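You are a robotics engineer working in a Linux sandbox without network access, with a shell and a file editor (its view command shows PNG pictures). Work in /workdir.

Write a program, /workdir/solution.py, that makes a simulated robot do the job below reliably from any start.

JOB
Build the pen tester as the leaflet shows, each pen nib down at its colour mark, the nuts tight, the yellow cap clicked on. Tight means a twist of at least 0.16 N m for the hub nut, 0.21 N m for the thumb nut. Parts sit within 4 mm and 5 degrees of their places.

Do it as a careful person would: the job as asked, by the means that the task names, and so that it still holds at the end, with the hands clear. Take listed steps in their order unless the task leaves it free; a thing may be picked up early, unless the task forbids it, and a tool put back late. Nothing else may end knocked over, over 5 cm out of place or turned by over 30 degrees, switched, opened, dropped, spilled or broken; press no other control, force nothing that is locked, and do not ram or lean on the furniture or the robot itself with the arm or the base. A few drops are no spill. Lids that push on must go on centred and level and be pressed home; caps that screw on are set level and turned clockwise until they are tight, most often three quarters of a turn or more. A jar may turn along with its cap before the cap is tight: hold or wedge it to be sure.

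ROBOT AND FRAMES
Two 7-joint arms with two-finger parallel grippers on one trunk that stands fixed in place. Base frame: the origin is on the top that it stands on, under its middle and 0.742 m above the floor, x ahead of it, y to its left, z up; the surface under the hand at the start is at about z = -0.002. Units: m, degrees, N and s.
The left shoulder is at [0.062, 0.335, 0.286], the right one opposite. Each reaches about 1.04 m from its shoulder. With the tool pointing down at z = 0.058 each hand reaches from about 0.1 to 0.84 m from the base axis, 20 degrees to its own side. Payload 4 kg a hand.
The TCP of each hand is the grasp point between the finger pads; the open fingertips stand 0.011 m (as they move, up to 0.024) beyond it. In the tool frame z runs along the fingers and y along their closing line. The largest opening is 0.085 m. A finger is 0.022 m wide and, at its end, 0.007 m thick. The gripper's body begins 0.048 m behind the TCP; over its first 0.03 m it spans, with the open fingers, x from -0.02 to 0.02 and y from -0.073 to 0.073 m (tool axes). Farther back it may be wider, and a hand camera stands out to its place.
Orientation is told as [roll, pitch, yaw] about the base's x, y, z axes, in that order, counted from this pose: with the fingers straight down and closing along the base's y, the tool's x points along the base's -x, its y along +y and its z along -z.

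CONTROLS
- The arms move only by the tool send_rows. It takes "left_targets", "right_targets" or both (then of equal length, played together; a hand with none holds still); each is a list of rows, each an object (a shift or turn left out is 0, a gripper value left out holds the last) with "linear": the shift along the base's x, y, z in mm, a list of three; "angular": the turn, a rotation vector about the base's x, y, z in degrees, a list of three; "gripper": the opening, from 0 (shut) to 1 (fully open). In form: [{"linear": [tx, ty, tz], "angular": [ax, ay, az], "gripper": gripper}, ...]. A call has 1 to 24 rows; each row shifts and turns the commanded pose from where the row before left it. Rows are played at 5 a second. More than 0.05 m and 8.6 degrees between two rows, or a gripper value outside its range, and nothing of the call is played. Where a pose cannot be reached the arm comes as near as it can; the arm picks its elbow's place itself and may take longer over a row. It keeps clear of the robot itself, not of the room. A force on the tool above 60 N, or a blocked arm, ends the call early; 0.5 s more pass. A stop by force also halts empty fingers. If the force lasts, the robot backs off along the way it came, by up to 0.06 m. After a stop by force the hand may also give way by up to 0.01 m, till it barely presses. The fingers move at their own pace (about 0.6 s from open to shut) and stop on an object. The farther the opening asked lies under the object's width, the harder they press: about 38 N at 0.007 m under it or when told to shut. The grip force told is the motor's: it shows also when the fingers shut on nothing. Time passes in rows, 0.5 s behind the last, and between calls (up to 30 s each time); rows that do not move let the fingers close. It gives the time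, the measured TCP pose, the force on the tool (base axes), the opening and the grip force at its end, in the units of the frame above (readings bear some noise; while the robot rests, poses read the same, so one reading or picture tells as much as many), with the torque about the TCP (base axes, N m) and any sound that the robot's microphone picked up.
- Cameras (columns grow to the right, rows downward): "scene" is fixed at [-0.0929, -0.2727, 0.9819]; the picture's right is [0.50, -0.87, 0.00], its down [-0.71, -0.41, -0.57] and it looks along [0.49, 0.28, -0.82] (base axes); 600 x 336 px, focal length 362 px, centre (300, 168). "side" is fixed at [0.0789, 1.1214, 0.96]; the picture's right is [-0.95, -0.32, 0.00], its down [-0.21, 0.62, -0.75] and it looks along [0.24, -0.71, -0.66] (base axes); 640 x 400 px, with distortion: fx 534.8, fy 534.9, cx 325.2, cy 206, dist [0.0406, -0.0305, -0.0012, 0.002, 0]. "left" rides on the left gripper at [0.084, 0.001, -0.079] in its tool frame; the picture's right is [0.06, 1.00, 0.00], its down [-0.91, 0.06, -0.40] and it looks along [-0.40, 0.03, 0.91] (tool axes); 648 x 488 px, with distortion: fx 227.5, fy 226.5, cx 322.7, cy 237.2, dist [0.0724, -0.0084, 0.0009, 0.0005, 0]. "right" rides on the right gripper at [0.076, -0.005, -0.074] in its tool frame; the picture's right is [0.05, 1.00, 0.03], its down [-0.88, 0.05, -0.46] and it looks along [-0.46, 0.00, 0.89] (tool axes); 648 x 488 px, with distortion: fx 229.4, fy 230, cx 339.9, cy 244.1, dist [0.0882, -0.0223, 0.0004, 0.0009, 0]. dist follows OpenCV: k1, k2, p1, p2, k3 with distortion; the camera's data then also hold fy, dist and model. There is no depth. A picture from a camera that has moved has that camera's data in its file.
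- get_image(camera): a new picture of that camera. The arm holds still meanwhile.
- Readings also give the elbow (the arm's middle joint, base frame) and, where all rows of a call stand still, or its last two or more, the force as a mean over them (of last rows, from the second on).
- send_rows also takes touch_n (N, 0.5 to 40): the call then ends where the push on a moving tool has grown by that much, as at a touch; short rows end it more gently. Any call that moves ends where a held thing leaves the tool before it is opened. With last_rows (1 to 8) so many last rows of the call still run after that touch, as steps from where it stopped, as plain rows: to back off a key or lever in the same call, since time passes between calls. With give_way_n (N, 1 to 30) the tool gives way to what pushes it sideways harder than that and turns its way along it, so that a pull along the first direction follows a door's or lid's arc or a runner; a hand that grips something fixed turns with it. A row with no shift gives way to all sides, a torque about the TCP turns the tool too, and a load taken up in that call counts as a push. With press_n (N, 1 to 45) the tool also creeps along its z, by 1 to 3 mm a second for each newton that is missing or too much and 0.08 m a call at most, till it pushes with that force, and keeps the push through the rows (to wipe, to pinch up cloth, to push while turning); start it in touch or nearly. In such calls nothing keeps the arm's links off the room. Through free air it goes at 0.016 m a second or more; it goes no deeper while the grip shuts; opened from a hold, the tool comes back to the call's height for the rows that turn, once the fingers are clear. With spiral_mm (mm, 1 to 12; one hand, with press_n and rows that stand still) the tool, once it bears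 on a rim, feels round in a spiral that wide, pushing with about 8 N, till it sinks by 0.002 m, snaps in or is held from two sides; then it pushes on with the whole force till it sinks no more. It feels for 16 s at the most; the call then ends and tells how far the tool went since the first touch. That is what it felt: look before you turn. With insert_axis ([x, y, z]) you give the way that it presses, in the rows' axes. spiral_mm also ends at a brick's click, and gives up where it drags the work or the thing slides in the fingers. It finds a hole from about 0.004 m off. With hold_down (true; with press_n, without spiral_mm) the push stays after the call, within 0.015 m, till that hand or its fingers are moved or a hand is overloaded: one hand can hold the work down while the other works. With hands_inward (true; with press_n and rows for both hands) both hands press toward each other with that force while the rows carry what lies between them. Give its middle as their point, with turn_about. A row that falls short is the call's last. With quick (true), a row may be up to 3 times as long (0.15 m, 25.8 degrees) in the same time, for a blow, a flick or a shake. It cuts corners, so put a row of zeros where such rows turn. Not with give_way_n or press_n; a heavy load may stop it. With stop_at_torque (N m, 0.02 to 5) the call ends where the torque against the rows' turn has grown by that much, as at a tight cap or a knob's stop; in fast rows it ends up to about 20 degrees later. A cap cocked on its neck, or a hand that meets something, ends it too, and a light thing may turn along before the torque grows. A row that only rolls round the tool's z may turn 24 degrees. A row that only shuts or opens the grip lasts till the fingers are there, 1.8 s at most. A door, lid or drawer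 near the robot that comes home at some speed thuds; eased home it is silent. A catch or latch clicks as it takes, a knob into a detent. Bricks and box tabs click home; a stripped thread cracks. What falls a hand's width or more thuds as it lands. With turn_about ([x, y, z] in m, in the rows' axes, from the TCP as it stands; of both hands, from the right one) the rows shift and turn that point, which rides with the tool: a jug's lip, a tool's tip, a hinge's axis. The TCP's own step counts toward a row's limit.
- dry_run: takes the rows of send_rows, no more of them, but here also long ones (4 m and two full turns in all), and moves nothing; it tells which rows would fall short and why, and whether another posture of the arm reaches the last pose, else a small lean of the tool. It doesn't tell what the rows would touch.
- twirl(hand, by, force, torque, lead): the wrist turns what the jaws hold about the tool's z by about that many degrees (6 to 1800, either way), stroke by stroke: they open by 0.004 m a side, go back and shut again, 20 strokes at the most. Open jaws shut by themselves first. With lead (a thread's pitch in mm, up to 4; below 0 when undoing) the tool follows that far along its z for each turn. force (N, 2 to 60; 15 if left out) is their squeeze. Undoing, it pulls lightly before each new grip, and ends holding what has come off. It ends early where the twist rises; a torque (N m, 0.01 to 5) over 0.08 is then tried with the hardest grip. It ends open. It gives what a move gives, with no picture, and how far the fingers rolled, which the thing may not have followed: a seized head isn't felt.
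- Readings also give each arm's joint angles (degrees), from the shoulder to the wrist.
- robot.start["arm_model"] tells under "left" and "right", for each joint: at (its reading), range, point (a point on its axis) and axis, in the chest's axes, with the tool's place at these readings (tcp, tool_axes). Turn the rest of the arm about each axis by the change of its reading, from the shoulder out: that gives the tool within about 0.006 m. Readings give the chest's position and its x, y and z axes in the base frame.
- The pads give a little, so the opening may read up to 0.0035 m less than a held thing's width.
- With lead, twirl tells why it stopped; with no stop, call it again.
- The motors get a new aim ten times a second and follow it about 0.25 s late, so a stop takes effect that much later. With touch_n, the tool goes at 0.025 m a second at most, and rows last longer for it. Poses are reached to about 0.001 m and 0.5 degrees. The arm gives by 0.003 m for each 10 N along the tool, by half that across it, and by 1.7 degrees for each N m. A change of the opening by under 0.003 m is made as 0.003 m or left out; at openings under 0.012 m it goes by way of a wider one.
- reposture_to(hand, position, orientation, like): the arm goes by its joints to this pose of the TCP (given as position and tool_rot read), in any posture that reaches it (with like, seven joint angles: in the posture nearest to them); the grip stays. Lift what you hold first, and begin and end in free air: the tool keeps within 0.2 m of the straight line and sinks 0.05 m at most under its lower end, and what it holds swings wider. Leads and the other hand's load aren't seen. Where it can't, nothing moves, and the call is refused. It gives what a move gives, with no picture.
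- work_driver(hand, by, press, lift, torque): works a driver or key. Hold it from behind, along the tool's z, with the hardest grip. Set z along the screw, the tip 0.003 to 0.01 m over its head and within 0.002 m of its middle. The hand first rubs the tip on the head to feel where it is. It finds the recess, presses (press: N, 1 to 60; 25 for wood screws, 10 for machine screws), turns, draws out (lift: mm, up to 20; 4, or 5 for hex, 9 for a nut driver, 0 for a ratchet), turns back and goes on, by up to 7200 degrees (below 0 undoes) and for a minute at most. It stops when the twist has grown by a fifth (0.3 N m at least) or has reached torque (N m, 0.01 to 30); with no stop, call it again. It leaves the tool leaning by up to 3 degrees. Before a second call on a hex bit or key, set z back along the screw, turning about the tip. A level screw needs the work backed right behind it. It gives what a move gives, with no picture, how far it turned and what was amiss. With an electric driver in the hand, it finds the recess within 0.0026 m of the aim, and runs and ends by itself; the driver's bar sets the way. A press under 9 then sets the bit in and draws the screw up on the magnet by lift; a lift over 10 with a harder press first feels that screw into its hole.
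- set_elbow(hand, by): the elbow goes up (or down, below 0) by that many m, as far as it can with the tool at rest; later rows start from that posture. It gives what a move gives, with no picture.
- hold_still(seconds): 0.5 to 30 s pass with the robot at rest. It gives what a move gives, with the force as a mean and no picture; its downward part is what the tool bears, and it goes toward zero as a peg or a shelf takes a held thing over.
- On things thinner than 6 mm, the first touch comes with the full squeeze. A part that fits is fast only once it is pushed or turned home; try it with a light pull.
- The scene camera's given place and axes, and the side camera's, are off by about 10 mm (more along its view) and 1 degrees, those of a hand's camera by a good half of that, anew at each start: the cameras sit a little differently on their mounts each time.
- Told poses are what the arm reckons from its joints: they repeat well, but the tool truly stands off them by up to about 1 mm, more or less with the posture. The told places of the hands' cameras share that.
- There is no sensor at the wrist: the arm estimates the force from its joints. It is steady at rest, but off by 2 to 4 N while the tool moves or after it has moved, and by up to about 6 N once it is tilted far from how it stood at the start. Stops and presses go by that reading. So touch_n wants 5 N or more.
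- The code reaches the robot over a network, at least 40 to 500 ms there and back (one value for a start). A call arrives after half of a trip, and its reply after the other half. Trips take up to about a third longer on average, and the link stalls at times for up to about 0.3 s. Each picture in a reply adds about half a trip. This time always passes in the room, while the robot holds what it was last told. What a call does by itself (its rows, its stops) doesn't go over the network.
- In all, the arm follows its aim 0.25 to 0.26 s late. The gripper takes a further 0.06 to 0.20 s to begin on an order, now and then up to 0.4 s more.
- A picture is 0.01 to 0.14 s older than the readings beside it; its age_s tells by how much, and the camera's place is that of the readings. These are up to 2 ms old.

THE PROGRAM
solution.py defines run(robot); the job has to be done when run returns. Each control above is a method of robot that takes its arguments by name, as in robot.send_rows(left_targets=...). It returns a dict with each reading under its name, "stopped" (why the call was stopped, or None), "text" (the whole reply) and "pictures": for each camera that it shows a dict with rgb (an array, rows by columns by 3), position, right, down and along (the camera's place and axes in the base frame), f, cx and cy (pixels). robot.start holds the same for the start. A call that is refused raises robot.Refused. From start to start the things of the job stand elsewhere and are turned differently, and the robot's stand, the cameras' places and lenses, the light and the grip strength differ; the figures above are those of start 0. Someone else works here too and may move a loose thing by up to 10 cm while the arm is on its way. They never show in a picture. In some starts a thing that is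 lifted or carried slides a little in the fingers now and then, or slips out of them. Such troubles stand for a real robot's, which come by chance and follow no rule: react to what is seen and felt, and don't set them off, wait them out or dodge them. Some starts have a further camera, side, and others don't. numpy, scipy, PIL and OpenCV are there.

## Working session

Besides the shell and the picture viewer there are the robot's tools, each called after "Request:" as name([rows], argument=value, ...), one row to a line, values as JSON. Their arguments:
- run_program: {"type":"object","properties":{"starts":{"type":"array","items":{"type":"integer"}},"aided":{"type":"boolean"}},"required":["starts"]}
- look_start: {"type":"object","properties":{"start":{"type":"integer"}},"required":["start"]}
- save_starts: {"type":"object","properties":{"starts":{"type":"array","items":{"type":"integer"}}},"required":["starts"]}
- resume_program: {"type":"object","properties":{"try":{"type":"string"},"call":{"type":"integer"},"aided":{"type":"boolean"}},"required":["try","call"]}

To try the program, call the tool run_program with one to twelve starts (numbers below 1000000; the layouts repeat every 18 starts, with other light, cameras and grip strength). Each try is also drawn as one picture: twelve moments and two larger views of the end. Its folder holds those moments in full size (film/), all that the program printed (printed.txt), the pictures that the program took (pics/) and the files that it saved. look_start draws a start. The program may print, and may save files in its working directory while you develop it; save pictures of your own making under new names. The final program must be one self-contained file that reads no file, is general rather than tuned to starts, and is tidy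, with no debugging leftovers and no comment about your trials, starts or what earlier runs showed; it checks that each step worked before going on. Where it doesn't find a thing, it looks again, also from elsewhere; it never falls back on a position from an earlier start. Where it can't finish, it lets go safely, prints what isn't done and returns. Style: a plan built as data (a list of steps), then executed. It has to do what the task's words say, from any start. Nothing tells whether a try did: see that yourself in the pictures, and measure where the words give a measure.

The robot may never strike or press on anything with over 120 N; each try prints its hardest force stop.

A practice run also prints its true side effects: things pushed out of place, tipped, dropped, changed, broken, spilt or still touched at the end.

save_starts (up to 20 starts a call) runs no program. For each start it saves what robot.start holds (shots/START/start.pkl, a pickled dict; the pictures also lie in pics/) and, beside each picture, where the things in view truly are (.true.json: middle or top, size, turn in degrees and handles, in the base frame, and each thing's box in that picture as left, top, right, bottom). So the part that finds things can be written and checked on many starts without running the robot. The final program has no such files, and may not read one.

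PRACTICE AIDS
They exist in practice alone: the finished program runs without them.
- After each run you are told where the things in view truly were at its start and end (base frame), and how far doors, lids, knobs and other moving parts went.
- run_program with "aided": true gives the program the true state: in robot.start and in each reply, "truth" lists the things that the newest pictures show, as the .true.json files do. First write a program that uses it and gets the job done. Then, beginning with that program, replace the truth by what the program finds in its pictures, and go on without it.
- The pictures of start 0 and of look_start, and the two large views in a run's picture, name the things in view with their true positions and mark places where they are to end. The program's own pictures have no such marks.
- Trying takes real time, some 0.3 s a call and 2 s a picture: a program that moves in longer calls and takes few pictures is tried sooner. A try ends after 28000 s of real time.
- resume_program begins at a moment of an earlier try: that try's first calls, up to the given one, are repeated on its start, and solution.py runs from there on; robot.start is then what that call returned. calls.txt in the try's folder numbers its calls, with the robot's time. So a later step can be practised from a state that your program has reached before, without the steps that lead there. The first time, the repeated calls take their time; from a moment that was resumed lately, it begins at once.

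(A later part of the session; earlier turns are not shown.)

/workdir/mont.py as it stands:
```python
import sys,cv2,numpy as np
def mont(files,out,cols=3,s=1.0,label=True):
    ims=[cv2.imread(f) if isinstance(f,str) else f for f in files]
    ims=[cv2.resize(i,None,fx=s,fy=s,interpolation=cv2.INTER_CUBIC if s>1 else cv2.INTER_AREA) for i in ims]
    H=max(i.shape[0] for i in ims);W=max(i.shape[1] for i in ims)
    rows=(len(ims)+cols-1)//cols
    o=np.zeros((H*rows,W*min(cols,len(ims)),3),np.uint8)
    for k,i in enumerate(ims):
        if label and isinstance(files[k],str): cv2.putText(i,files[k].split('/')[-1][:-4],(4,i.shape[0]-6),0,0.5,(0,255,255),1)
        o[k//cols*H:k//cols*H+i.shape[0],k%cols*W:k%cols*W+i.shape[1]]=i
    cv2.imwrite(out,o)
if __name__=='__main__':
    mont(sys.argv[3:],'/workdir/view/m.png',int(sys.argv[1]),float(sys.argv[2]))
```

```bash
cd /workdir && cat src/50_crew.py src/55_handling.py
```

```text
# ---------------------------------------------------------------------------
# Both arms at the bench: getting about and looking
# ---------------------------------------------------------------------------

def effort(hand, start, poses):
    """Roughly the seconds that the arm needs to get to each pose."""
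    return np.abs(posture(hand, poses)[0] - posture(hand, start)[0]).max(-1) / 40


class Crew:
    """The two arms. One works while the other waits out of its way."""

    def __init__(self, robot):
        self.arms = sorted((Arm(robot, hand) for hand in SIDE), key=lambda arm: SIDE[arm.hand] * arm.pose[1])
        self.active, self.bench, self.headroom, self.tries, self.dead_ends = None, None, 0.0, 0, []

    def variety(self, shape):
        """Random extra costs, by which a repeated step is done in another way."""
        return np.random.default_rng(self.tries).uniform(0, min(self.tries, 3), shape)

    def other(self, arm):
        return self.arms[arm is self.arms[0]]

    def body(self, arm):
        elbow, wrist = arm.read("elbow"), backed(arm.pose, WRIST_TO_TCP)[:3]
        return [Solid.rod(SHOULDER[arm.hand], elbow, 0.065), Solid.rod(elbow, wrist, 0.07),
                Solid.rod(backed(arm.pose, 0.37)[:3], backed(arm.pose, -0.03)[:3], 0.11)]

    def room(self, *left_out):
        """What an arm keeps away from; the headroom is left over the whole table for parts that are not yet found."""
        return self.bench.solids(*left_out) + [self.bench.ground(self.headroom)]

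    def use(self, arm):
        """Make room for this arm by drawing the other one back to its own side."""
        idle = self.other(arm)
        if self.active is not arm:
            twist = np.clip(to_polar(idle.hand, idle.pose)[3], -100, 100)
            rests = from_polar(idle.hand, [(SIDE[idle.hand] * out, radius, 0.37, turn, 0)
                                           for out in (75, 100, 50, 125, 25, 0, -20)
                                           for turn in (twist, 0) for radius in (0.25, 0.22)])
            self.travel(idle, rests[self.gaps(idle, rests, idle.balls(), self.room()) > 0.045])
        self.active = arm

    def gaps(self, arm, poses, balls, solids):
        """The clearance at each pose, or -1 where the joints cannot take it."""
        gaps = np.full(len(poses), -1.0)
        able = posture(arm.hand, poses)[3] > 0
        if able.any():
            gaps[able] = clearance(*arm_balls(arm.hand, poses[able], balls), [*solids, waiting_arm(self.other(arm).hand)])
        return gaps

    def travel(self, arm, goals, opening=None):
        """Go to the first of these poses that has a clear route."""
        body = self.body(self.other(arm))
        solids = self.room() + body
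        balls = arm.balls() if opening is None else np.concatenate([arm.balls(), hand_balls(opening)])
        free = (goal for goal in goals if clearance(*arm_balls(arm.hand, goal, balls), body)[0] > 0)
        ways = [Way(arm.hand, arm.pose, goal, balls, solids) for goal in itertools.islice(free, 6)]
        level = min if arm.held else max
        for route in itertools.chain((way.plain(level(way.ends[:, 2])) for way in ways),
                                     (way.winding() for way in ways[:2])):
            if route is not None:
                return arm.follow(route, solids, opening)
        self.dead_ends += list(goals[:1])
        raise Setback("there is no clear way for the arm")

    def send_either(self, poses, costs, opening):
        """Bring whichever arm suits best to one of the poses, which have a cost for both arms or for each."""
        costs = costs + [np.where(self.gaps(arm, poses, arm.balls(), self.room()) > 0.035,
                                  effort(arm.hand, arm.pose, poses) + 6 * (arm is not self.active), np.inf)
                         for arm in self.arms]
        best = costs.min(1).argmin()
        if np.isinf(costs[best].min()):
            raise Setback("no hand gets to that place")
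        self.use(self.arms[best])
        order = np.argsort(costs[best])[:np.isfinite(costs[best]).sum()]
        self.travel(self.active, poses[order[::3]], opening)
        return self.active

    def look_round(self, station):
        """Pictures from high up near the robot, while each hand turns and nods on the spot."""
        def pose(arm, twist, tilt):
            centre = station * np.array([1, SIDE[arm.hand], 1])
            return pose_for(centre, [0, 0, -0.15], wrap(bearing(centre - SHOULDER[arm.hand]) + 180 + twist), tilt)

        views, ends, self.active = [], {}, None
        for arm in self.arms:
            if arm.pose[2] < 0.35:
                arm.line(shifted(arm.pose, (0.36 - arm.pose[2]) * UP), 0.03)
            twist = to_polar(arm.hand, arm.pose)[3]
            ends[arm] = math.copysign(140, twist)
            stops = np.array([to_polar(arm.hand, on) for on in np.linspace(arm.pose, pose(arm, ends[arm], 0), 5)])
            stops[:, 3] = np.linspace(twist, ends[arm], 5)
            arm.follow(swing(arm.hand, stops), [])
        for arm in self.arms:
            views.append(arm.picture())
            for twist, tilt in zip(np.linspace(ends[arm], -ends[arm], 7)[1:], (24, -12, 24, -12, 24, 0)):
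                arm.follow(swing(arm.hand, [to_polar(arm.hand, p) for p in (arm.pose, pose(arm, twist, tilt))]), [])
                views.append(arm.picture())
        return views

    def look_at(self, point, distance, side=UP, earlier=()):
        """A picture of the point from about that far and that side, from elsewhere than the earlier views."""
        yaws, tilts = (a.ravel() for a in np.meshgrid(np.arange(0, 360, 15), (-30, -15, 0, 15, 30, 45)))
        poses = np.concatenate([pose_for(point, CAMERA + far * distance * turned(0, off)[:, 2], yaws, tilts)
                                for off in (5, -15) for far in (1.0, 1.3)])
        eyes = poses[:, :3] + tool_axes(poses) @ CAMERA
        cost = 8 * np.linalg.norm(unit(eyes - point) - unit(side), axis=1) + 20 * np.linalg.norm(eyes - point, axis=1)
        for view in earlier:
            cost += 20 * np.maximum(0, 0.5 - np.linalg.norm(eyes - view.eye, axis=1) / distance)
        cost += 20 * hidden(eyes, point, [s for s in self.bench.solids() if s.distance(point) > 0.002])
        return self.send_either(poses, cost, FULL_OPENING).picture()

    def peek(self, arm, pose, part, opening=None):
        """A picture of the part from nearly above, with the hand near the pose and turned as it is there."""
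        shifts = np.array(list(itertools.product(np.arange(0, 0.21, 0.02), (0, -0.03, 0.03, -0.07, 0.07),
                                                 (0.005, 0.03, 0.06, 0.1))))
        poses = np.concatenate([shifted(np.tile([*pose[:4], tilt], (len(shifts), 1)), shifts @ turned(pose[3]).T)
                                for tilt in (pose[4], pose[4] / 3)])
        axes, points = tool_axes(poses), part.spots()
        eyes, in_tool = poses[:, :3] + axes @ CAMERA, (points - poses[:, None, :3]) @ axes
        in_hand = [Solid((0, 0, -0.03), (0.014, 0.07, 0.056)), *(arm.held.solids(0.005) if arm.held else ())]
        unseen = (hidden(eyes[:, None], points, self.bench.solids(part)) | hidden(CAMERA, in_tool, in_hand)
                  | (unit(in_tool - CAMERA) @ turned(0, -25)[:, 2] < 0.78))
        gaps = self.gaps(arm, poses, hand_balls(opening) if opening else arm.balls(), self.room())
        cost = (3 * unseen.mean(1) + np.linalg.norm(unit(eyes - part.middle) - UP, axis=1)
                + 4 * np.linalg.norm(poses[:, :3] - pose[:3], axis=1) + 0.01 * np.abs(poses[:, 4] - pose[4])
                + 0.003 / np.maximum(gaps, 0.001))
        self.travel(arm, poses[gaps > 0.002][np.argsort(cost[gaps > 0.002])], opening)
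        return arm.picture()

    def tour(self, cells, distance, earlier=()):
        """Pictures that show each of the cells from close by, and from elsewhere than the earlier ones."""
        views = []
        while len(cells):
            arm = self.active or self.arms[1]
            crowd = (np.linalg.norm(cells[:, None] - cells, axis=-1) < 0.5 * distance).sum(1)
            far = np.linalg.norm((cells - arm.pose[:3])[:, :2], axis=1) + (SIDE[arm.hand] * cells[:, 1] < 0)
            target = cells[np.argmax(crowd / (0.2 + far) ** 3)]
            seen = np.linalg.norm(cells - target, axis=1) < 0.25 * distance
            with contextlib.suppress(Setback):
                view = self.look_at(target, distance, earlier=[*earlier, *views])
                views.append(view)
                seen |= (view.shows(cells) & ~hidden(view.eye, cells, self.bench.solids())
                         & (np.linalg.norm(cells - view.eye, axis=1) < 1.4 * distance))
            cells = cells[~seen]
        return views
# ---------------------------------------------------------------------------
# Picking parts up and putting them down
# ---------------------------------------------------------------------------

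# A part goes from `start` to `goal` in one grip; `first` and `last` number the hand's poses there.
Move = namedtuple("Move", "arm grip start first goal last")


class Handler(Crew):
    """The crew at work on single parts."""

    move = None

    def strain(self, arm, part, poses, width):
        """How awkward it is to grip or release the part at each pose; infinite where it cannot be done."""
        stations = np.array([poses, backed(poses, APPROACH / 2), backed(poses, APPROACH),
                             shifted(poses, self.bench.rise(part) * UP)])
        slack = posture(arm.hand, stations)[3].min(0)
        able, strain = (slack > 0) & (np.abs(poses[:, 4] - 15) < 61), np.full(len(poses), np.inf)
        if able.any():
            centres, radii = arm_balls(arm.hand, stations[:, able].reshape(-1, 5), hand_balls(width + PLAY))
            fingers, solids = radii < 0.007, [*self.room(part), waiting_arm(self.other(arm).hand)]
            floor = part.lowest + 0.0015 if part.fallen else part.top[2] - part.shape.grip * part.scale
            higher = [solid for solid in solids if solid.ceiling > floor]
            gaps = np.minimum(clearance(centres[:, fingers], radii[fingers], higher, 0.02) * 2,
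                              clearance(centres[:, ~fingers], radii[~fingers], solids + part.solids(), 0.04))
            gaps = gaps.reshape(len(stations), -1).min(0)
            shut = hand_balls(width)
            centres, radii = arm_balls(arm.hand, poses[able], shut[shut[:, 3] < 0.007])
            strain[able] = np.where((gaps > 0.002) & (clearance(centres, radii, higher, 0.001) > 0),
                                    0.08 / np.maximum(gaps, 0.002) + 30 / (slack[able] + 3)
                                    + 0.3 * np.abs(poses[able, 4]), np.inf)
        for dead_end in self.dead_ends:
            strain += 40 * (np.abs(wrap(poses - dead_end)) < [0.05, 0.05, 0.2, 25, 15]).all(1)
        return strain

    def strains(self, part, grips):
        """For each grip, the strain on each arm at each of its poses."""
        strains = []
        for width, alike in itertools.groupby(grips, lambda grip: grip.width):
            poses = [part.hand_poses(grip) for grip in alike]
            strain = np.array([self.strain(arm, part, np.concatenate(poses), width) for arm in self.arms])
            strains += np.split(strain, np.cumsum([len(some) for some in poses])[:-1], axis=1)
        return strains

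    def next_move(self, part, seat):
        """The first move of the easiest way to the seat, which may lead over the table for a new grip."""
        starts = [part, part.flipped()] if part.reversible and part.lies else [part]
        cost, move = self.easiest_way(starts, [seat])
        if cost > 60:
            leans = [lean for lean in part.leans(part.fallen or part.kind == "pen") if lean < 180]
            cost, move = self.easiest_way(starts, [seat, *self.bench.rests(part, leans, (part.top + seat.top) / 2)])
        print('   move total', round(cost, 1))  # DEV
        return move

    def easiest_way(self, starts, goals):
        """The cost and the first move of the best way from one of the starts to the first goal, by the others."""
        grips, offsets = zip(*goals[0].grips())
        strains = [self.strains(stop, grips) for stop in (*goals, *starts)]
        for strain, grip in zip(strains[0], grips):
            strain[:, 180 - grip.lean > 2400 * grip.shape.grip] = np.inf
        least = np.array([[strain.min(1, initial=np.inf) for strain in row] for row in strains])
        hops = (least[:, None] + least[:len(goals)] + 2000 * np.array(offsets)[:, None]
                + [20 + 2 * (arm is not self.active) for arm in self.arms])
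        to_go = np.array([0.0] + [np.inf] * (len(goals) - 1))
        for _ in range(3):
            to_go = np.minimum(to_go, (hops[:len(goals)].min((2, 3)) + to_go).min(1))
        totals = hops[len(goals):] + to_go[:, None, None] + self.variety(hops.shape[1:])
        if totals.min() == np.inf:
            return np.inf, None
        start, goal, way, hand = np.unravel_index(totals.argmin(), totals.shape)
        arm, grip = self.arms[hand], grips[way]
        taking, leaving = starts[start].hand_poses(grip)[:, None], goals[goal].hand_poses(grip)
        cost = strains[len(goals) + start][way][hand, :, None] + strains[goal][way][hand]
        cost += 0.3 * (effort(arm.hand, arm.pose, taking) + effort(arm.hand, taking, leaving)) + self.variety(cost.shape)
        first, last = np.unravel_index(cost.argmin(), cost.shape)
        return totals.min(), Move(arm, grip, starts[start], first, goals[goal], last)

    def locate(self, part, views, reach, rise=0.0, least=0.22):
        """The part as close pictures show it, up to `reach` aside and `rise` higher or lower; None if they don't."""
        solids, turn = self.bench.solids(part), 0.05 * (part.lies or part.kind == "bridge")
        seen = part.nudged(views, (reach, reach, rise), solids=solids)
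        seen = seen.fitted(views, [0.001, 0.001, rise / 4, 0, 0, turn], solids=solids, reaches=(2, 1.5, 1))
        print('   locate', part.name, (1000 * (seen.top - part.top)).round(1), round(seen.likeness(views, solids), 2))  # DEV
        NOTES.append(('locate', REC.n, part, seen, [v.n for v in views]))  # DEV
        return seen if seen.likeness(views, solids) > least else None

    def pick(self, move):
        arm, grip, bench, self.move = move.arm, move.grip, self.bench, move
        self.use(arm)
        above = backed(move.start.hand_poses(grip)[move.first], APPROACH)
        views = [self.peek(arm, above, move.start, grip.width + PLAY)]
        part = self.locate(move.start, views, 0.005)
        if part:
            bench.take(move.start)
            bench.loose.append(part)
            self.travel(arm, [backed(part.hand_poses(grip)[move.first], APPROACH)])
            views.append(arm.picture())
        still = part and self.locate(part, views[1:], 0.002, least=0.11)
        if not still or np.linalg.norm(still.middle - part.middle) > 0.003:
            bench.lose(part or move.start)
            raise Setback(f"the {grip.name} is no longer where it was")
        if part.reversed_in(views):
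            bench.loose[-1] = part.flipped()
            raise Setback(f"the {part.name} has its bore at the other end")
        arm.line(part.hand_poses(grip)[move.first], 0.005, touch_n=10)
        if np.linalg.norm(arm.to_tool(part).middle - grip.middle) < 0.004:
            arm.set_opening(0.0)
        if not arm.spans(grip.width):
            bench.lose(part)
            self.dead_ends.append(arm.pose)
            arm.let_go(grip.width)
            raise Setback(f"the fingers did not get hold of the {part.name}")
        bench.take(part)
        arm.held = arm.to_tool(part).moved([0, -arm.to_tool(part).middle[1], 0])
        if not arm.line(shifted(arm.pose, bench.rise(part) * UP), 0.01):
            raise Setback(f"the {part.name} did not come up")

    def roll_clear(self, part):
        """Roll a lying part away from what it rests against, with a stroke of the closed fingertips over its back."""
        solids, length, options = self.bench.solids(part), part.sections[0][2], []
        away = max(heading(part.yaw + np.array([-90, 90])),
                   key=lambda way: clearance(part.core() + 0.025 * way, np.zeros(len(part.core())),
                                             [solid for solid in solids if solid.ceiling > part.lowest + 0.003]))
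        for arm, turn, off, lead in itertools.product(self.arms, (0, 180), (0, -0.3, 0.3), np.linspace(-0.006, 0.006, 13)):
            crest = part.below((0.55 + off) * length) + part.radius * UP
            first = pose_for(crest + lead * away, tip_depth(0) * UP, bearing(away) + turn)
            stroke = np.array([shifted(first, share * 2 * (PAD - 0.002 - lead) * away + height * UP)
                               for share, height in ((0, APPROACH), (0, 0), (1, 0), (1, APPROACH))])
            gap = self.gaps(arm, stroke, hand_balls(0), solids).min()
            if gap > 0.0003:
                options.append((lead + 0.01 * abs(off) - 1.2 * min(gap, 0.002) - 0.01 * gap, arm, stroke))
        if not options:
            raise Impasse(f"no hand can get at the {part.name}")
        _, arm, stroke = min(options, key=lambda option: option[0])
        self.use(arm)
        self.travel(arm, stroke[:1], 0.0)
        arm.line(shifted(stroke[1], -0.003 * UP), 0.003, touch_n=6)
        arm.press(5)
        arm.line(shifted(arm.pose, (stroke[2] - stroke[1])[:3]), 0.002, press_n=5)
        arm.resync()
        arm.glide(stroke[3], 0.005)
        rolled = part.moved((stroke[2] - stroke[1])[:3] / 2)
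        self.bench.lose(part)
        seen = self.locate(rolled, [self.peek(arm, arm.pose, rolled, 2 * part.radius + PLAY)], 0.008)
        if seen:
            self.bench.missing.pop()
            self.bench.loose.append(seen)

    def follow_grip(self, arm, view):
        """Take note of how the held part has moved in the fingers."""
        part = arm.to_room(arm.held)
        NOTES.append(('grip', REC.n, part, part, [view.n]))  # DEV
        if part.sunk(view): print('   SLID', round(1000 * part.sunk(view), 1))  # DEV
        part = part.moved(-part.sunk(view) * UP)
        arm.held = arm.to_tool(part.swung(view) if part.kind == "pen" else part)
        print('   grip', true_slide(arm))  # DEV

    def put(self, arm, goal, number, mouth=None):
        """Lower the held part to the goal, centred on the mouth that it goes onto or into, and leave it."""
        def pose(height, aside=0.0):
            return shifted(goal.hand_poses(arm.held)[number], height * UP + aside)

        def short():
            return arm.to_room(arm.held).middle[2] - goal.middle[2]

        def lower(height, aside=0.0):
            near = pose(rise - 0.009, aside)
            arm.glide(pose(rise - 0.007, aside), 0.004)
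            arm.play(np.concatenate([straight(arm.pose, near, 0.002), straight(near, pose(height, aside), 0.004)]),
                     touch_n=8)
            print('   short', round(1000 * short(), 1))  # DEV

        rise = self.bench.rise(goal)
        if mouth:
            view = self.peek(arm, pose(rise), mouth)
            goal = goal.moved((self.locate(mouth, [view], 0.003 + mouth.shape.sway) or mouth).top - mouth.top)
            self.follow_grip(arm, view)
        self.travel(arm, [pose(rise)])
        self.follow_grip(arm, arm.picture())
        if mouth and mouth.shape.sway:
            # Rubbing round on a pen would turn the plate under it, so the part is dabbed on.
            for shift in (0.0, *(0.0015 * heading(np.array([0, 180, 90, 270])))):
                lower(0.001, shift)
                if short() < 0.006:
                    break
                arm.glide(pose(rise, shift))
        else:
            lower(-0.002)
            if mouth and short() > np.clip((rise - HOVER) / 2, 0.0015, 0.004):
                arm.press(10, spiral_mm=4)
                print('   short', round(1000 * short(), 1))  # DEV
        if mouth and short() > np.clip((rise - HOVER) / 2, 0.0035, 0.008):
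            arm.line(pose(short()))
            arm.glide(pose(rise + 0.005), 0.005)
            raise Setback(f"the {goal.name} did not go down to its place")
        arm.let_go(arm.held.width)
        return goal

    def set_aside(self, arm):
        """Put the held part down on the table, or else back where it was taken."""
        part = arm.to_room(arm.held)
        arm.line(shifted(arm.pose, self.bench.rise(part) * UP), 0.01)
        options = [(1e9, self.move.start, self.move.first)]
        for rest in self.bench.rests(part, part.leans(self.move.start.fallen), part.middle):
            strain = self.strain(arm, rest, rest.hand_poses(arm.held), arm.held.width)
            options += [(cost + 20 * np.linalg.norm(rest.top - part.top), rest, n) for n, cost in enumerate(strain)]
        _, rest, number = min(options, key=lambda option: option[0])
        self.bench.loose.append(self.put(arm, rest, number))
```

```bash
cd /workdir && cat src/60_builder.py src/70_plan.py
```

```text
# ---------------------------------------------------------------------------
# The steps of the job
# ---------------------------------------------------------------------------

class Builder(Handler):
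    """Each step ends with a check and raises Setback if it did not work."""

    def survey(self):
        """Find the bench, the base and all the parts."""
        views = self.look_round(np.array([0.29, 0.17, 0.51]) + 0.01 * self.variety(3))
        bench = self.bench = Bench(views)
        self.headroom, close = 0.16, []
        views += self.tour(bench.free_cells(), 0.33)
        for x, y, _ in sorted(PINS.values()):
            close += self.tour(bench.at(x, y, 0.1)[None], 0.17, close)
        calibrate(views + close)
        bench.measure_base(close)
        print('   base0', bench.origin, bearing(bench.axes[:, 0]), bench.scale)  # DEV
        bench.measure_base(close, self.feel_base())
        print('   base', bench.origin, bearing(bench.axes[:, 0]), bench.scale, bench.level, [arm.camera_fix for arm in self.arms])  # DEV
        bench.missing = [Part(step.part, bench.scale, bench.origin) for step in PLAN if step.action == "fit"]
        find_parts(bench, views + close, False)
        self.search(views + close, [(0, 0.33), (np.inf, 0.3), (np.inf, 0.24)])

    def feel_base(self):
        """The height of the base's top, from a touch with the closed fingertips."""
        poses = np.concatenate([pose_for(self.bench.at(x, 0, 0.012), tip_depth(0) * UP, np.arange(0, 360, 15))
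                                for x in (-0.05, 0.05)])
        gaps = np.array([self.gaps(arm, poses, hand_balls(0), self.bench.solids()) for arm in self.arms])
        arm = self.send_either(shifted(poses, 0.17 * UP), np.where(gaps > 0.01, 0, np.inf), 0.0)
        above = arm.pose
        arm.line(shifted(above, -0.17 * UP), 0.025)
        arm.line(shifted(above, -0.186 * UP), 0.004, touch_n=6)
        arm.press(6)
        height = arm.position[2] - tip_depth(0)
        arm.glide(above, 0.025)
        if abs(height - self.bench.origin[2]) > 0.006:
            raise Setback("the base was not felt where it was seen")
        return height

    def search(self, views, rounds):
        """Look for the missing parts in rounds of (how far about their last places, from what distance)."""
        bench = self.bench
        tester = Grid(bench.origin, BASE_SIZE[:2] / 2, 0.03, bench.axes).cells(bench.origin[2] + 0.025)
        for reach, distance in itertools.takewhile(lambda _: bench.missing, rounds):
            self.headroom = max(part.height for part in bench.missing) + 0.01
            cells = np.concatenate([bench.free_cells(), tester.reshape(-1, 3)])
            away = np.min([np.linalg.norm((cells - part.top)[:, :2], axis=1) for part in bench.missing], 0)
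            for _ in range(1 if reach == np.inf else 2):
                views += self.tour(cells[away < reach], distance, views)
            for doubtful in find_parts(bench, views, True)[:len(bench.missing) + 2]:
                if any(part.name == doubtful.name for part in bench.missing):
                    print('   DOUBT', doubtful.name)  # DEV
                    close = self.tour(doubtful.middle[None], 0.17, views)
                    close += self.tour(doubtful.middle[None], 0.17, views + close)
                    find_parts(bench, close, True, 0.75 * SURE if (reach, distance) == rounds[-1] else SURE)
                    views += close
        self.headroom = 0.0
        bench.loose = [self.right_way_round(part) if part.lies and len(part.blind_bore) else part for part in bench.loose]

    def right_way_round(self, part):
        """Look at both ends of a lying part to see which one has the bore."""
        views = []
        for side in (-1, 1):
            with contextlib.suppress(Setback):
                views.append(self.look_at(part.middle, 0.17, UP + 1.2 * side * part.axes[:, 2]))
        return part.flipped() if part.reversed_in(views) else part

    def empty_hands(self):
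        """Put down what a hand still holds, or note that it has been dropped."""
        for arm in self.arms:
            if arm.held and arm.spans(arm.held.width):
                self.set_aside(arm)
            elif arm.held:
                self.bench.missing.append(arm.to_room(arm.held))
                arm.let_go(arm.held.width)

    def fit(self, name, place):
        """Bring a part to its place on the tester."""
        bench, mouth = self.bench, self.bench.mouth(place)
        seat = Part(name, bench.scale, [*mouth.top[:2], bench.origin[2]], bench.axes)
        seat = bench.seat = seat.moved((seat.shape.seat * bench.scale + seat.shape.proud) * UP)
        for _ in range(9):
            if any(part.name == name for part in bench.missing):
                self.search([], [(0.1, 0.24), (0.25, 0.28), (np.inf, 0.33), (np.inf, 0.27)])
            if any(part.name == name for part in bench.missing):
                raise Impasse(f"the {name} was not found")
            parts = sorted((part for part in bench.loose if part.name == name),
                           key=lambda part: bench.base().distance(part.middle))
            if any(bench.accept(part, place) for part in parts):
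                return
            move = next(filter(None, (self.next_move(part, seat) for part in parts)), None)
            if not move and parts[0].lies:
                self.roll_clear(parts[0])
                continue
            if not move:
                raise Impasse(f"no hand can get at the {name}")
            print('   MOVE', move.arm.hand, move.start.hand_poses(move.grip)[move.first], round(move.start.lean), move.goal.hand_poses(move.grip)[move.last], round(move.goal.lean))  # DEV
            self.pick(move)
            placed = self.put(move.arm, move.goal, move.last, mouth if move.goal is seat else None)
            bench.loose.append(placed)
            if move.goal is seat:
                seen = self.look_after(move.arm, placed, 0.0035 + seat.shape.sway, 0.004 + seat.shape.proud)
                if not seen:
                    bench.lose(placed)
                    raise Setback(f"the {name} does not sit at its place")
                bench.loose[-1] = seen
        raise Setback(f"the {name} did not get to its place")

    def look_after(self, arm, part, reach, rise):
        """The part that the hand has just left, as it is seen from two sides; None if it is not there."""
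        views = [arm.picture()]
        with contextlib.suppress(Setback):
            views.append(self.peek(arm, arm.pose, part))
        return self.locate(part, views, reach, rise)

    def over(self, part, wanted):
        """Bring a hand over a fitted part, with room to twist by up to `wanted` degrees.

        Returns the hand, the part as it is seen from there and the yaws that the hand can go through.
        """
        held, twists, options = part.by_sides(0), np.arange(-120.0, 121.0, 10.0), []
        for arm in self.arms:
            yaws = bearing(part.top - SHOULDER[arm.hand]) + 180 + twists
            poses = pose_for(part.top, held.top, yaws)
            strain = self.strain(arm, part, poses, held.width)
            widest = 1.7 * elbow_room(arm.hand, poses, self.room()) / ELBOW_STRAY
            options += [(strain[a:b + 1].max() + 10 * max(1, wanted / (yaws[b] - yaws[a])) + 2 * (arm is not self.active)
                         + abs(wrap((yaws[a] + yaws[b]) / 2 - arm.pose[3])) / 200, arm, yaws[a:b + 1])
                        for a, b in itertools.combinations(range(len(yaws)), 2) if yaws[b] - yaws[a] < widest]
        cost, arm, yaws = min(options, key=lambda option: option[0])
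        if cost == np.inf:
            raise Setback(f"no hand can get at the {part.name}")
        self.use(arm)
        view = self.peek(arm, pose_for(part.top + APPROACH * UP, held.top, yaws.mean()), part, 2 * part.radius + PLAY)
        part = self.locate(part, [view], 0.003) or part
        self.travel(arm, [pose_for(part.top + APPROACH * UP, held.top, yaws.mean())])
        arm.raise_elbow(self.room(), 0.02)
        return arm, self.locate(part, [view, arm.picture()], 0.002, part.shape.proud) or part, yaws

    def check_home(self, arm, part, place):
        """Look whether a nut or the cap has gone all the way down."""
        home = part.moved((self.bench.at(0, 0, part.shape.seat) - part.top) * UP)
        seen = self.look_after(arm, home, 0.002, part.shape.proud + 0.001)
        if seen and abs(seen.top[2] - home.top[2]) < 0.0025:
            self.bench.built[place, part.kind] = home
        else:
            raise Setback(f"the {part.name} is not all the way down")

    def click(self, name, place):
        """Press on the cap with the closed fingertips, harder and harder till it is heard or felt to snap."""
        def snapped():
            return any("snap" in sound for either in self.arms for sound in either.heard)

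        arm, cap, yaws = self.over(self.bench.built[place, name], 10)
        above, heights = arm.pose, []
        arm.set_opening(0.0)
        arm.line(pose_for(cap.top - 0.002 * UP, [0, 0, tip_depth(0)], yaws.mean()), 0.004, touch_n=6)
        for force in (6, 18, 27, 36, 45):
            arm.press(force)
            heights.append(arm.position[2])
            if snapped():
                break
        arm.glide(above)
        arm.set_opening(2 * cap.radius + PLAY)
        print('   cap', (1000 * (np.array(heights) - heights[0])).round(1))  # DEV
        if not snapped() and np.ptp(heights) < 0.0012 and self.tries < 2:
            raise Setback("the cap did not click")
        self.check_home(arm, cap, place)

    def tighten(self, name, place):
        """Run a nut down its thread stroke by stroke, then twist it till it resists well over the asked torque."""
        arm, nut, yaws = self.over(self.bench.built[place, name], 240)
        width, yaw = 2 * nut.radius, yaws.mean()
        if not arm.line(pose_for(nut.top, nut.by_sides(0).top, yaw), 0.005, touch_n=10):
            arm.line(shifted(arm.pose, 0.002 * UP))
        lowest = arm.pose[2] + self.bench.at(0, 0, nut.shape.seat)[2] - nut.top[2]

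        def twist(to, pitch=0.0):
            nonlocal yaw
            end = [*nut.top[:2], max(lowest, arm.pose[2] + pitch * (to - yaw) / 360), to, 0]
            poses, yaw = np.linspace([*arm.pose[:3], yaw, 0], end, math.ceil(abs(to - yaw) / 10 - 0.01) + 1), to
            if not arm.play(poses[1:]):
                raise Setback(f"the hand was stopped while it turned the {name}")

        def holds_fast():
            """Whether the torque gets high, or the nut stands while its corners work the hardest grip apart."""
            arm.set_opening(0.0)
            torques, openings = [0.0, 0.0], [arm.opening]
            while yaw > max(yaws[0], yaws[-1] - 60) and sorted(torques)[-2] < AMPLE_TORQUE:
                twist(yaw - 3)
                torques.append(arm.read("moment")[2])
                openings.append(arm.opening)
            return sorted(torques)[-2] >= (TIGHT_TORQUE[name] if np.ptp(openings) > 0.00045 else AMPLE_TORQUE)

        try:
            for _ in range(math.ceil((3 + (arm.pose[2] - lowest) / THREAD_PITCH) * 360 / np.ptp(yaws))):
                twist(yaws[-1])
                arm.set_opening(width - 0.0045)
                if not arm.spans(width):
                    raise Setback(f"the fingers did not get hold of the {name}")
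                if arm.pose[2] < lowest + 0.0002 and holds_fast():
                    break
                twist(yaws[0], pitch=THREAD_PITCH)
                arm.set_opening(width + 0.008)
            else:
                raise Setback(f"the {name} did not get tight")
        finally:
            arm.let_go(width)
        self.check_home(arm, nut, place)

    def read_marks(self):
        """Read from the side of the bridge which hole is marked for which pen."""
        bench, bridge = self.bench, self.bench.built["spindle", "bridge"]
        holes = [Part("hole", bench.scale, bridge.top + x * bench.scale * bridge.axes[:, 0]) for x, _ in BRIDGE_HOLES[1:4]]
        front = -bridge.radius * bridge.axes[:, 1] - bridge.height / 2 * UP
        patch = np.array(list(itertools.product(np.linspace(-0.006, 0.006, 5), [0], (-0.002, 0, 0.002)))) @ bridge.axes.T
        side = UP - 1.3 * bridge.axes[:, 1] + 0.1 * self.variety(3)
        view = self.look_at(bridge.top + front, 0.17, side)
        shares = np.array([[(colour_is(view.tones(hole.top + front + patch), colour)
                             & view.shows(hole.top + front + patch)).mean() for hole in holes] for colour in PEN_COLOURS])
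        order = max(itertools.permutations(range(3)), key=lambda order: shares[range(3), order].sum())
        print('   marks', shares.round(2).tolist(), [view.tones(hole.top + front + patch).mean(0).round(2) for hole in holes])  # DEV
        if (shares[range(3), order] > 0.25).sum() < 2:
            raise Setback("the colour marks could not be read")
        bench.places.update({f"{colour} mark": holes[n] for colour, n in zip(PEN_COLOURS, order)})

    def withdraw(self):
        """Take both hands away from the work."""
        if self.active:
            self.use(self.other(self.active))

    def carry_out(self, step):
        """Try a step till its check passes. False if it never does."""
        impasses, self.dead_ends = 0, []
        for self.tries in range(12):
            try:
                print('=====', step, 'try', self.tries, 'call', REC.n)  # DEV
                if checkpoint(self, step): return True  # DEV
                self.empty_hands()
                getattr(self, step.action)(*filter(None, step[1:]))
                return True
            except (Setback, ValueError, IndexError, cv2.error) as setback:
                print(f"{describe(step)}: {setback}")
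                tell(f"#{REC.n} {describe(step)}: {setback}", setback)  # DEV
                impasses += isinstance(setback, Impasse)
                if impasses == 2:
                    break
        return False
# ---------------------------------------------------------------------------
# The plan, in the leaflet's order
# ---------------------------------------------------------------------------

Step = namedtuple("Step", "action part place", defaults=(None, None))
STUDS = ("left stud", "right stud")
PLAN = [
    Step("survey"),
    Step("fit", "bearing", "spindle"),
    Step("fit", "wheel", "shaft"),
    Step("fit", "plate", "spindle"),
    Step("fit", "cap", "shaft"),
    Step("click", "cap", "shaft"),
    Step("fit", "hub nut", "spindle"),
    Step("tighten", "hub nut", "spindle"),
    *(Step("fit", "pillar", stud) for stud in STUDS),
    Step("fit", "bridge", "spindle"),
    *(Step(action, "thumb nut", stud) for stud in STUDS for action in ("fit", "tighten")),
    Step("read_marks"),
    *(Step("fit", "bush", f"{colour} mark") for colour in PEN_COLOURS),
    *(Step("fit", f"{colour} pen", f"{colour} mark") for colour in PEN_COLOURS),
    *(Step("fit", "weight", f"{colour} mark") for colour in PEN_COLOURS),
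    Step("withdraw"),
]


def describe(step):
    return " ".join(filter(None, (step.action.replace("_", " "), step.part, step.place and f"at the {step.place}")))


def run(robot):
    builder = Builder(robot)
    builder, first = restore(builder)  # DEV
    for number, step in enumerate(PLAN):
        if number < first: continue  # DEV
        if not builder.carry_out(step):
            builder.carry_out(PLAN[-1])
            print("Not done: " + "; ".join(map(describe, PLAN[number:-1] or [step])))
            return
    print("The pen tester is built.")
    tell("BUILT")  # DEV
```

```bash
cd /workdir && ls runs | grep 019; python3 ep.py 019_start55 019_start56 019_start58 019_start59 019_start61 2>&1 | cut -c1-330
```

```text
019_start55
019_start56
019_start58
019_start59
019_start61
019_start62
019_start65
019_start68
## 019_start55
hub nut: @261 0[T?]>0 DROP@276 see0(.54) @287 0[T?]>0 DROP@294 see0(.33) see0(.66) @318 0[T?]>0
bush: @476 0[T0]>0 DROP@488 see80(.4) @512 0[T0]>0
bush: @536 0[T0]>0 DROP@543 see80(.47) @563 80[T80]>0 @578 0[T0]>0
## 019_start56
bearing: @124 0[T0]>0 DROP@131 see0(.53) @143 0[T0]>0
wheel: @161 0[T0]>0 DROP@169 see90(.39) @207 90[T90]>0
plate: @230 0[T0]>0 DROP@241 see16(.65) @256 16[T16]>0 @270 0[T0]>0
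pillar: @475 0[T0]>0 DROP@482 see90(.48) @498 90[T90]>90 @517 0[T0]>0
thumb nut: @619 0[T?]>0 DROP@637 ! was not found
red pen: @962 0[T1]>0 DROP@969 see90(.41) !at the red pen
weight: @1008 0[T0]>0 DROP@1018
## 019_start58
bearing: @104 0[T0]>0 DROP@116 see0(.56) @128 0[T0]>0
wheel: @147 0[T0]>0 DROP@158 see0(.83) @170 0[T0]>0
pillar: @264 0[T0]>0 DROP@271 see90(.39) @284 90[T90]>0 DROP@295 see90(.28) @309 90[T90]>0
pillar: @338 0[T0]>0 DROP@345 see0(.4) @354 0[T0]>0 DROP@361 see90(.37) @370 90[T90]>0
bridge: @394 0[T0]>0 DROP@407 see0(.57) @420 0[T0]>0 !r where it was see0(.72) @430 0[T0]>0 DROP@437 see0(.73) @448 0[T0]>0
thumb nut: @484 0[T?]>0 @508 0[T?]>0 !id not come up @524 0[T?]>0 @543 0[T?]>0 @562 0[T?]>0 DROP@568 see0(.42)
bush: @591 0[T0]>0 DROP@599 see180(.4) @609 180[T180]>80 @627 80[T80]>0 DROP@644 see80(.4) @694 80[T80]>0 !r where it was see80(.28) @711 80[T80]>0 @725 0[T0]>0
bush: @765 0[T0]>0 DROP@774 see80(.34) @794 80[T80]>0 DROP@801 see80(.25) ! was not found
## 019_start59
cap: @182 0[T0]>0 DROP@195 see0(.27) see90(.38) @218 90[T0]>0 @240 0[T177]>0 !r where it was see180(.62) @249 180[T180]>90 !r where it was see180(.63) @262 180[T180]>90 !r where it was see180(.61) @275 180[T180]>90 !r where it was see180(.62) @288 180[T180]>90 @307 90[T90]>0
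thumb nut: @418 0[T?]>0 DROP@425 see0(.28) see0(.27) see0(.33) @500 0[T?]>0 DROP@509 see0(.31) see90(.3) @522 0[T?]>0
bush: @610 0[T0]>0 @630 0[T0]>0 DROP@638 see180(.25) see180(.55) @659 180[T180]>80 @681 80[T80]>0 !n to its place @713 0[T2]>0
green pen: @742 0[T1]>0 DROP@754 see90(.34) @776 90[T90]>0 DROP@784 see90(.31) @820 90[T90]>90 DROP@832 see90(.31) @860 90[T90]>0
blue pen: @879 0[T1]>0 DROP@890 see90(.42) @910 90[T90]>0
red pen: @934 0[T1]>0 DROP@941 see90(.34) @959 90[T90]>0 !r where it was see90(.33) @1004 90[T90]>0 DROP@1020 see90(.4) @1036 90[T90]>0
weight: @1090 0[T0]>0 DROP@1105 see0(.25) see90(.25) see0(.31) see90(.35) @1178 90[T90]>0 DROP@1188 see90(.34) @1213 90[T90]>90 ! of the weight see90(.32) @1237 90[T90]>90 @1260 90[T90]>0 !ped on its way @1292 0[T0]>0 !ped on its way @1293 0[T0]>0
weight: @1319 0[T0]>0 DROP@1331 see90(.31) @1358 90[T90]>90 @1372 90[T91]>0 !n to its place @1412 0[T178]>0 !r where it was see180(.36) @1425 180[T178]>90 !r where it was see180(.41) @1442 180[T178]>90 !r where it was see180(.55) @1455 180[T?]>90 !r where it was see180(.43) @1470 180[T?]>90 !r where it was
## 019_start61
hub nut: @201 0[T?]>0 DROP@214 see0(.33) see0(.62) @229 0[T?]>0
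pillar: @266 0[T0]>0 DROP@273 see90(.29) @282 90[T0]>0 ! of the pillar see0(.27) see0(.33) see0(.28) see90(.53) @360 90[T90]>0 DROP@378 see90(.49) @395 90[T90]>90 @414 90[T90]>0
bush: @515 0[T0]>0 DROP@523 see80(.45) @538 80[T80]>0 @552 0[T0]>0
bush: @575 0[T0]>0 DROP@582 see80(.44) @604 80[T80]>80 @621 80[T81]>0 DROP@630 see180(.3) see0(.39) @652 0[T180]>0 !ld of the bush see0(.46) @671 0[T180]>0 !ld of the bush see0(.47) @683 0[T180]>0 !ld of the bush see180(.55) @696 180[T180]>80 @712 80[T80]>0
bush: @742 0[T0]>0 DROP@753 see180(.51) @768 180[T180]>80 @785 80[T80]>0
blue pen: @830 0[T1]>0 DROP@837 see0(.55) @855 0[T6]>0 !n to its place @879 0[T5]>0
weight: @916 0[T0]>0 DROP@923 see0(.46) @932 0[T0]>0 DROP@939 see0(.54) @955 0[T0]>0 !r where it was see0(.37) @964 0[T0]>0
weight: @983 0[T0]>0 DROP@990 see180(.51) @1001 180[T180]>90 DROP@1009 @1015 0[T0]>0 DROP@1026 see0(.25) see90(.37) @1056 90[T90]>0 @1072 0[T0]>0 DROP@1079 see0(.36) @1112 0[T0]>0
weight: @1133 90[T180]>0 !r where it was see180(.48) @1147 180[T180]>90 DROP@1154 see180(.49) @1161 180[T180]>90 DROP@1168 see0(.52) @1178 0[T0]>0
```

```bash
cd /workdir && cat lib.py; python3 ep.py 019_start62 019_start65 019_start68 2>&1 | cut -c1-260
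```

```text
import glob,pickle,sys,time,types
for _f in sorted(glob.glob('/workdir/src/[0-9]*.py')): exec(compile(open(_f).read(),_f,'exec'))
np.set_printoptions(suppress=True,precision=4,linewidth=200)
from mont import mont
def plane(v,o,a,b,ra,rb,res,grid=0.01):
    A=np.arange(ra[0],ra[1],res);B=np.arange(rb[1],rb[0],-res)
    P=np.array(o)+A[None,:,None]*np.array(a)+B[:,None,None]*np.array(b)
    uv=v.project(P).astype(np.float32)
    im=cv2.remap(v.rgb[:,:,::-1].copy(),uv[...,0],uv[...,1],cv2.INTER_CUBIC)
    im=(255*(im/255.)**0.7).astype(np.uint8); o=im.copy()
    for g in np.arange(np.ceil(ra[0]/grid),ra[1]/grid):
        x=int(round((g*grid-ra[0])/res)); cv2.line(o,(x,0),(x,9999),(0,255,255))
        if g%2==0: cv2.putText(im,str(int(round(g*grid*1000))),(x-8,10),0,0.35,(0,0,255))
    for g in np.arange(np.ceil(rb[0]/grid),rb[1]/grid):
        x=int(round((rb[1]-g*grid)/res)); cv2.line(o,(0,x),(9999,x),(0,255,255)); cv2.putText(im,str(int(round(g*grid*1000))),(0,x+3),0,0.35,(0,0,255))
    return cv2.addWeighted(im,0.85,o,0.15,0)
def elev(v,xy,ra,rb,res,grid=0.01):
    d=np.array([xy[0],xy[1],0])-v.eye; d[2]=0; d=unit(d)
    return plane(v,[xy[0],xy[1],0],np.cross(d,[0,0,1]),[0,0,1],ra,rb,res,grid)
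def crop(v,P,half=40,z=4,pts=None):
    c=v.project(np.array(P,float)); M=np.array([[z,0,half*z-c[0]*z],[0,z,half*z-c[1]*z]])
    im=cv2.warpAffine(v.rgb[:,:,::-1].copy(),M,(int(2*half*z),)*2,flags=cv2.INTER_CUBIC)
    if pts is not None:
        for u,s in zip((v.project(pts)-c+half)*z,v.shows(pts)): cv2.circle(im,(int(round(u[0])),int(round(u[1]))),0,(0,255,0) if s else (0,0,255),1)
    return im
def load4():
    log=pickle.load(open('/workdir/runs/004_start3/log.pkl','rb')); y=pickle.load(open('/workdir/exp/fix4.pkl','rb'))
    tt={h:np.zeros(3,np.float32) for h in SIDE}; fix={'left':y[:6],'right':y[6:12]}
    V=[View(l[2],types.SimpleNamespace(hand=l[0],camera_fix=fix[l[0]],table_tone=tt[l[0]],position=l[3],axes=Rotation.from_euler('xyz',l[4],degrees=True).as_matrix()@TOOL_DOWN,opening=0.085)) for l in log]
    for v,d in zip(V,y[14:].reshape(-1,3)): v.told_eye+=d
    return V
def loadlog(d,upto=None):
    log=pickle.load(open(f'/workdir/runs/{d}/log.pkl','rb'))
    arms={h:Arm(types.SimpleNamespace(start=log[0][2]),h) for h in SIDE}; V=[]
    for i,(n,k,r) in enumerate(log[:upto]):
        if n=='get_image':
            if k['camera'] in SIDE: V.append(View(r['pictures'][k['camera']],arms[k['camera']])); V[-1].n=i; V[-1].truth=r.get('truth')
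        elif isinstance(r,dict) and 'left_position' in r:
            for a in arms.values(): a.reply=r
    return V
TRUE={0:(.274,-.002),1:(.281,-.003),2:(.308,-.002),3:(.308,-.004),4:(.279,-.003),5:(.296,0.),6:(.274,-.004),7:(.298,-.001),8:(.292,-.005),9:(.3,-.003),10:(.268,-.003),11:(.305,-.005),12:(.27,-.002),13:(.272,-.006),14:(.271,-.003),15:(.266,-.004),16:(.281,-.007),17:(.304,-.009)}
def things(V):
    T={}
    for v in V:
        for t in v.truth or []: T[(t['name'],tuple(np.round(t['centre'],2)))]=t
    return list(T.values())
def scene(s,run='012'):
    import os
    f=f'/workdir/cache/{run}_{s}.pkl'; V=loadlog(f'{run}_start{s}')
    if not os.path.exists(f):
        B=Bench(V[:14]); calibrate(V); B.measure_base(V[-4:])
        pickle.dump((B,{v.hand:(v.fix,v.table_tone) for v in V}),open(f,'wb'))
    B,c=pickle.load(open(f,'rb'))
    for v in V: v.fix[:],v.table_tone[:]=c[v.hand]
    return V,B
NAME={'drive wheel':'wheel','thrust bearing':'bearing','test plate':'plate','pillar':'pillar','pen bridge':'bridge','guide bush':'bush','test pen':'pen','pen weight':'weight','shaft cap':'cap'}
import io,os
REC=types.SimpleNamespace(n=0,truth=None); NOTES=[]
class _U(pickle.Unpickler):
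    def persistent_load(s,n): return REC if n=='robot' else globals()[n]
Builder.dead_ends=[]
def loads(b): return _U(io.BytesIO(b)).load()
class Run:
    def __init__(s,d):
        s.d=d=f'/workdir/runs/{d}'; s.log=pickle.load(open(d+'/log.pkl','rb')); s.ck=pickle.load(open(d+'/ckpt.pkl','rb')); s.notes=loads(open(d+'/notes.pkl','rb').read())
        ns=[i for i,l in enumerate(s.log) if l[0]=='get_image']
        fs=sorted((f for f in os.listdir(d+'/pics') if f.endswith('png')),key=lambda f:int(f.split('_')[0]))
        fs=fs[len(s.log[0][2].get('pictures') or []):]
        if len(fs)!=len(ns): print('PICS',len(fs),len(ns))
        s.files=dict(zip(ns,fs)); s.ns=ns
        s.arms={a.hand:a for a in s.state(1e9).arms} if s.ck else {h:Arm(types.SimpleNamespace(start=s.log[0][2]),h) for h in SIDE}
    def state(s,n): return loads(s.ck[max([k for k in s.ck if k<=n] or [min(s.ck)])])[0]
    def view(s,n):
        _,k,r=s.log[n]; a=s.arms[k['camera']]
        a.reply=next(l[2] for l in s.log[n::-1] if isinstance(l[2],dict) and 'left_position' in l[2])
        v=View({**r['pictures'][a.hand],'rgb':cv2.imread(f'{s.d}/pics/{s.files[n]}')[...,::-1].copy()},a); v.n=n; v.truth=r.get('truth'); return v
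    def views(s,a,b): return [s.view(n) for n in s.ns if a<=n<=b]
def label(im,t): cv2.putText(im,str(t),(3,12),0,0.42,(0,255,255)); return im
## 019_start62
bearing: @98 0[T0]>0 DROP@105 see0(.45) @112 0[T0]>0
wheel: @130 0[T0]>0 DROP@142 see0(.81) @153 0[T180]>0
cap: @203 0[T0]>0 DROP@211 see90(.42) @233 90[T?]>90 @250 90[T?]>0
hub nut: @276 0[T?]>0 DROP@285 see0(.51) @299 0[T?]>0
pillar: @318 0[T?]>0 DROP@331 see90(.48) @344 90[T?]>90 @361 0[T?]>0 DROP@371 see0(.33) see0(.64) @385 0[T?]>0
bush: @523 0[T?]>0 !r where it was see80(.46) @533 80[T?]>80 DROP@540 see80(.47) @551 0[T?]>0
bush: @579 80[T?]>0 DROP@593 see80(.46) @603 80[T?]>80 @617 80[T?]>0
green pen: @641 0[T?]>0 DROP@648 see90(.37) @666 90[T?]>90 @683 90[T?]>0
red pen: @730 0[T?]>0 DROP@737 ! was not found
## 019_start65
wheel: @131 0[T0]>0 see0(.81) @154 0[T0]>0 DROP@161 see0(.84) @172 0[T0]>0 DROP@179 see0(.83) @188 0[T0]>0
plate: @210 0[T0]>0 DROP@228 see0(.66) @238 0[T0]>0 DROP@246 see0(.66) @255 0[T0]>0
hub nut: @293 0[T?]>0 @312 0[T?]>0 DROP@318 see0(.63)
pillar: @349 0[T0]>0 DROP@358 see90(.47) @369 90[T90]>0
thumb nut: @445 0[T?]>0 @468 0[T?]>0 @488 0[T?]>0 !id not come up see0(.28) see0(.29) see90(.31) see0(.34) @541 0[T?]>0 DROP@553 see0(.27) see0(.34) @574 0[T?]>0 @595 0[T?]>0 @614 0[T?]>0 !id not come up see0(.41)
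bush: @692 0[T0]>0 DROP@700 see80(.53) @711 80[T80]>0 DROP@725 see80(.47) @735 80[T80]>0 DROP@743 see180(.46) @757 180[T80]>80 !r where it was see180(.5) @772 180[T80]>80 @790 80[T80]>0
blue pen: @837 0[T1]>0 DROP@844 see0(.28) see0(.31) see5(.54) @897 5[T6]>0
weight: @953 0[T0]>0 DROP@960 see0(.43) @984 0[T0]>0 DROP@992 see0(.43) @1014 0[T0]>0 DROP@1025 see0(.52) @1047 0[T2]>0
## 019_start68
hub nut: @183 0[T?]>0 DROP@191 see0(.33) see0(.62) @202 0[T?]>0 DROP@209 see0(.33) see0(.64) @226 0[T?]>0
thumb nut: @311 0[T?]>0 DROP@324 see0(.3) see0(.42) @344 0[T?]>0
green pen: @455 0[T1]>0 DROP@463 see90(.4) @472 90[T90]>0
blue pen: @494 0[T1]>0 DROP@501 see90(.44) @512 90[T90]>0
red pen: @532 0[T1]>0 DROP@539 see90(.45) @553 90[T90]>90 DROP@562 see90(.4) @573 90[T90]>0 DROP@585 see90(.42) @600 90[T90]>90 @616 90[T90]>0
weight: @638 0[T0]>0 DROP@647 see0(.49) @662 0[T0]>0 DROP@669 see180(.4) @689 180[T180]>90 DROP@707 see180(.25) see180(.38) @722 0[T0]>0
weight: @761 180[T?]>90 DROP@770 see180(.45) @779 180[T180]>90 DROP@785 @793 90[T90]>0 !r where it was see90(.34) @816 90[T90]>0 ! the other end @827 90[T90]>0
```

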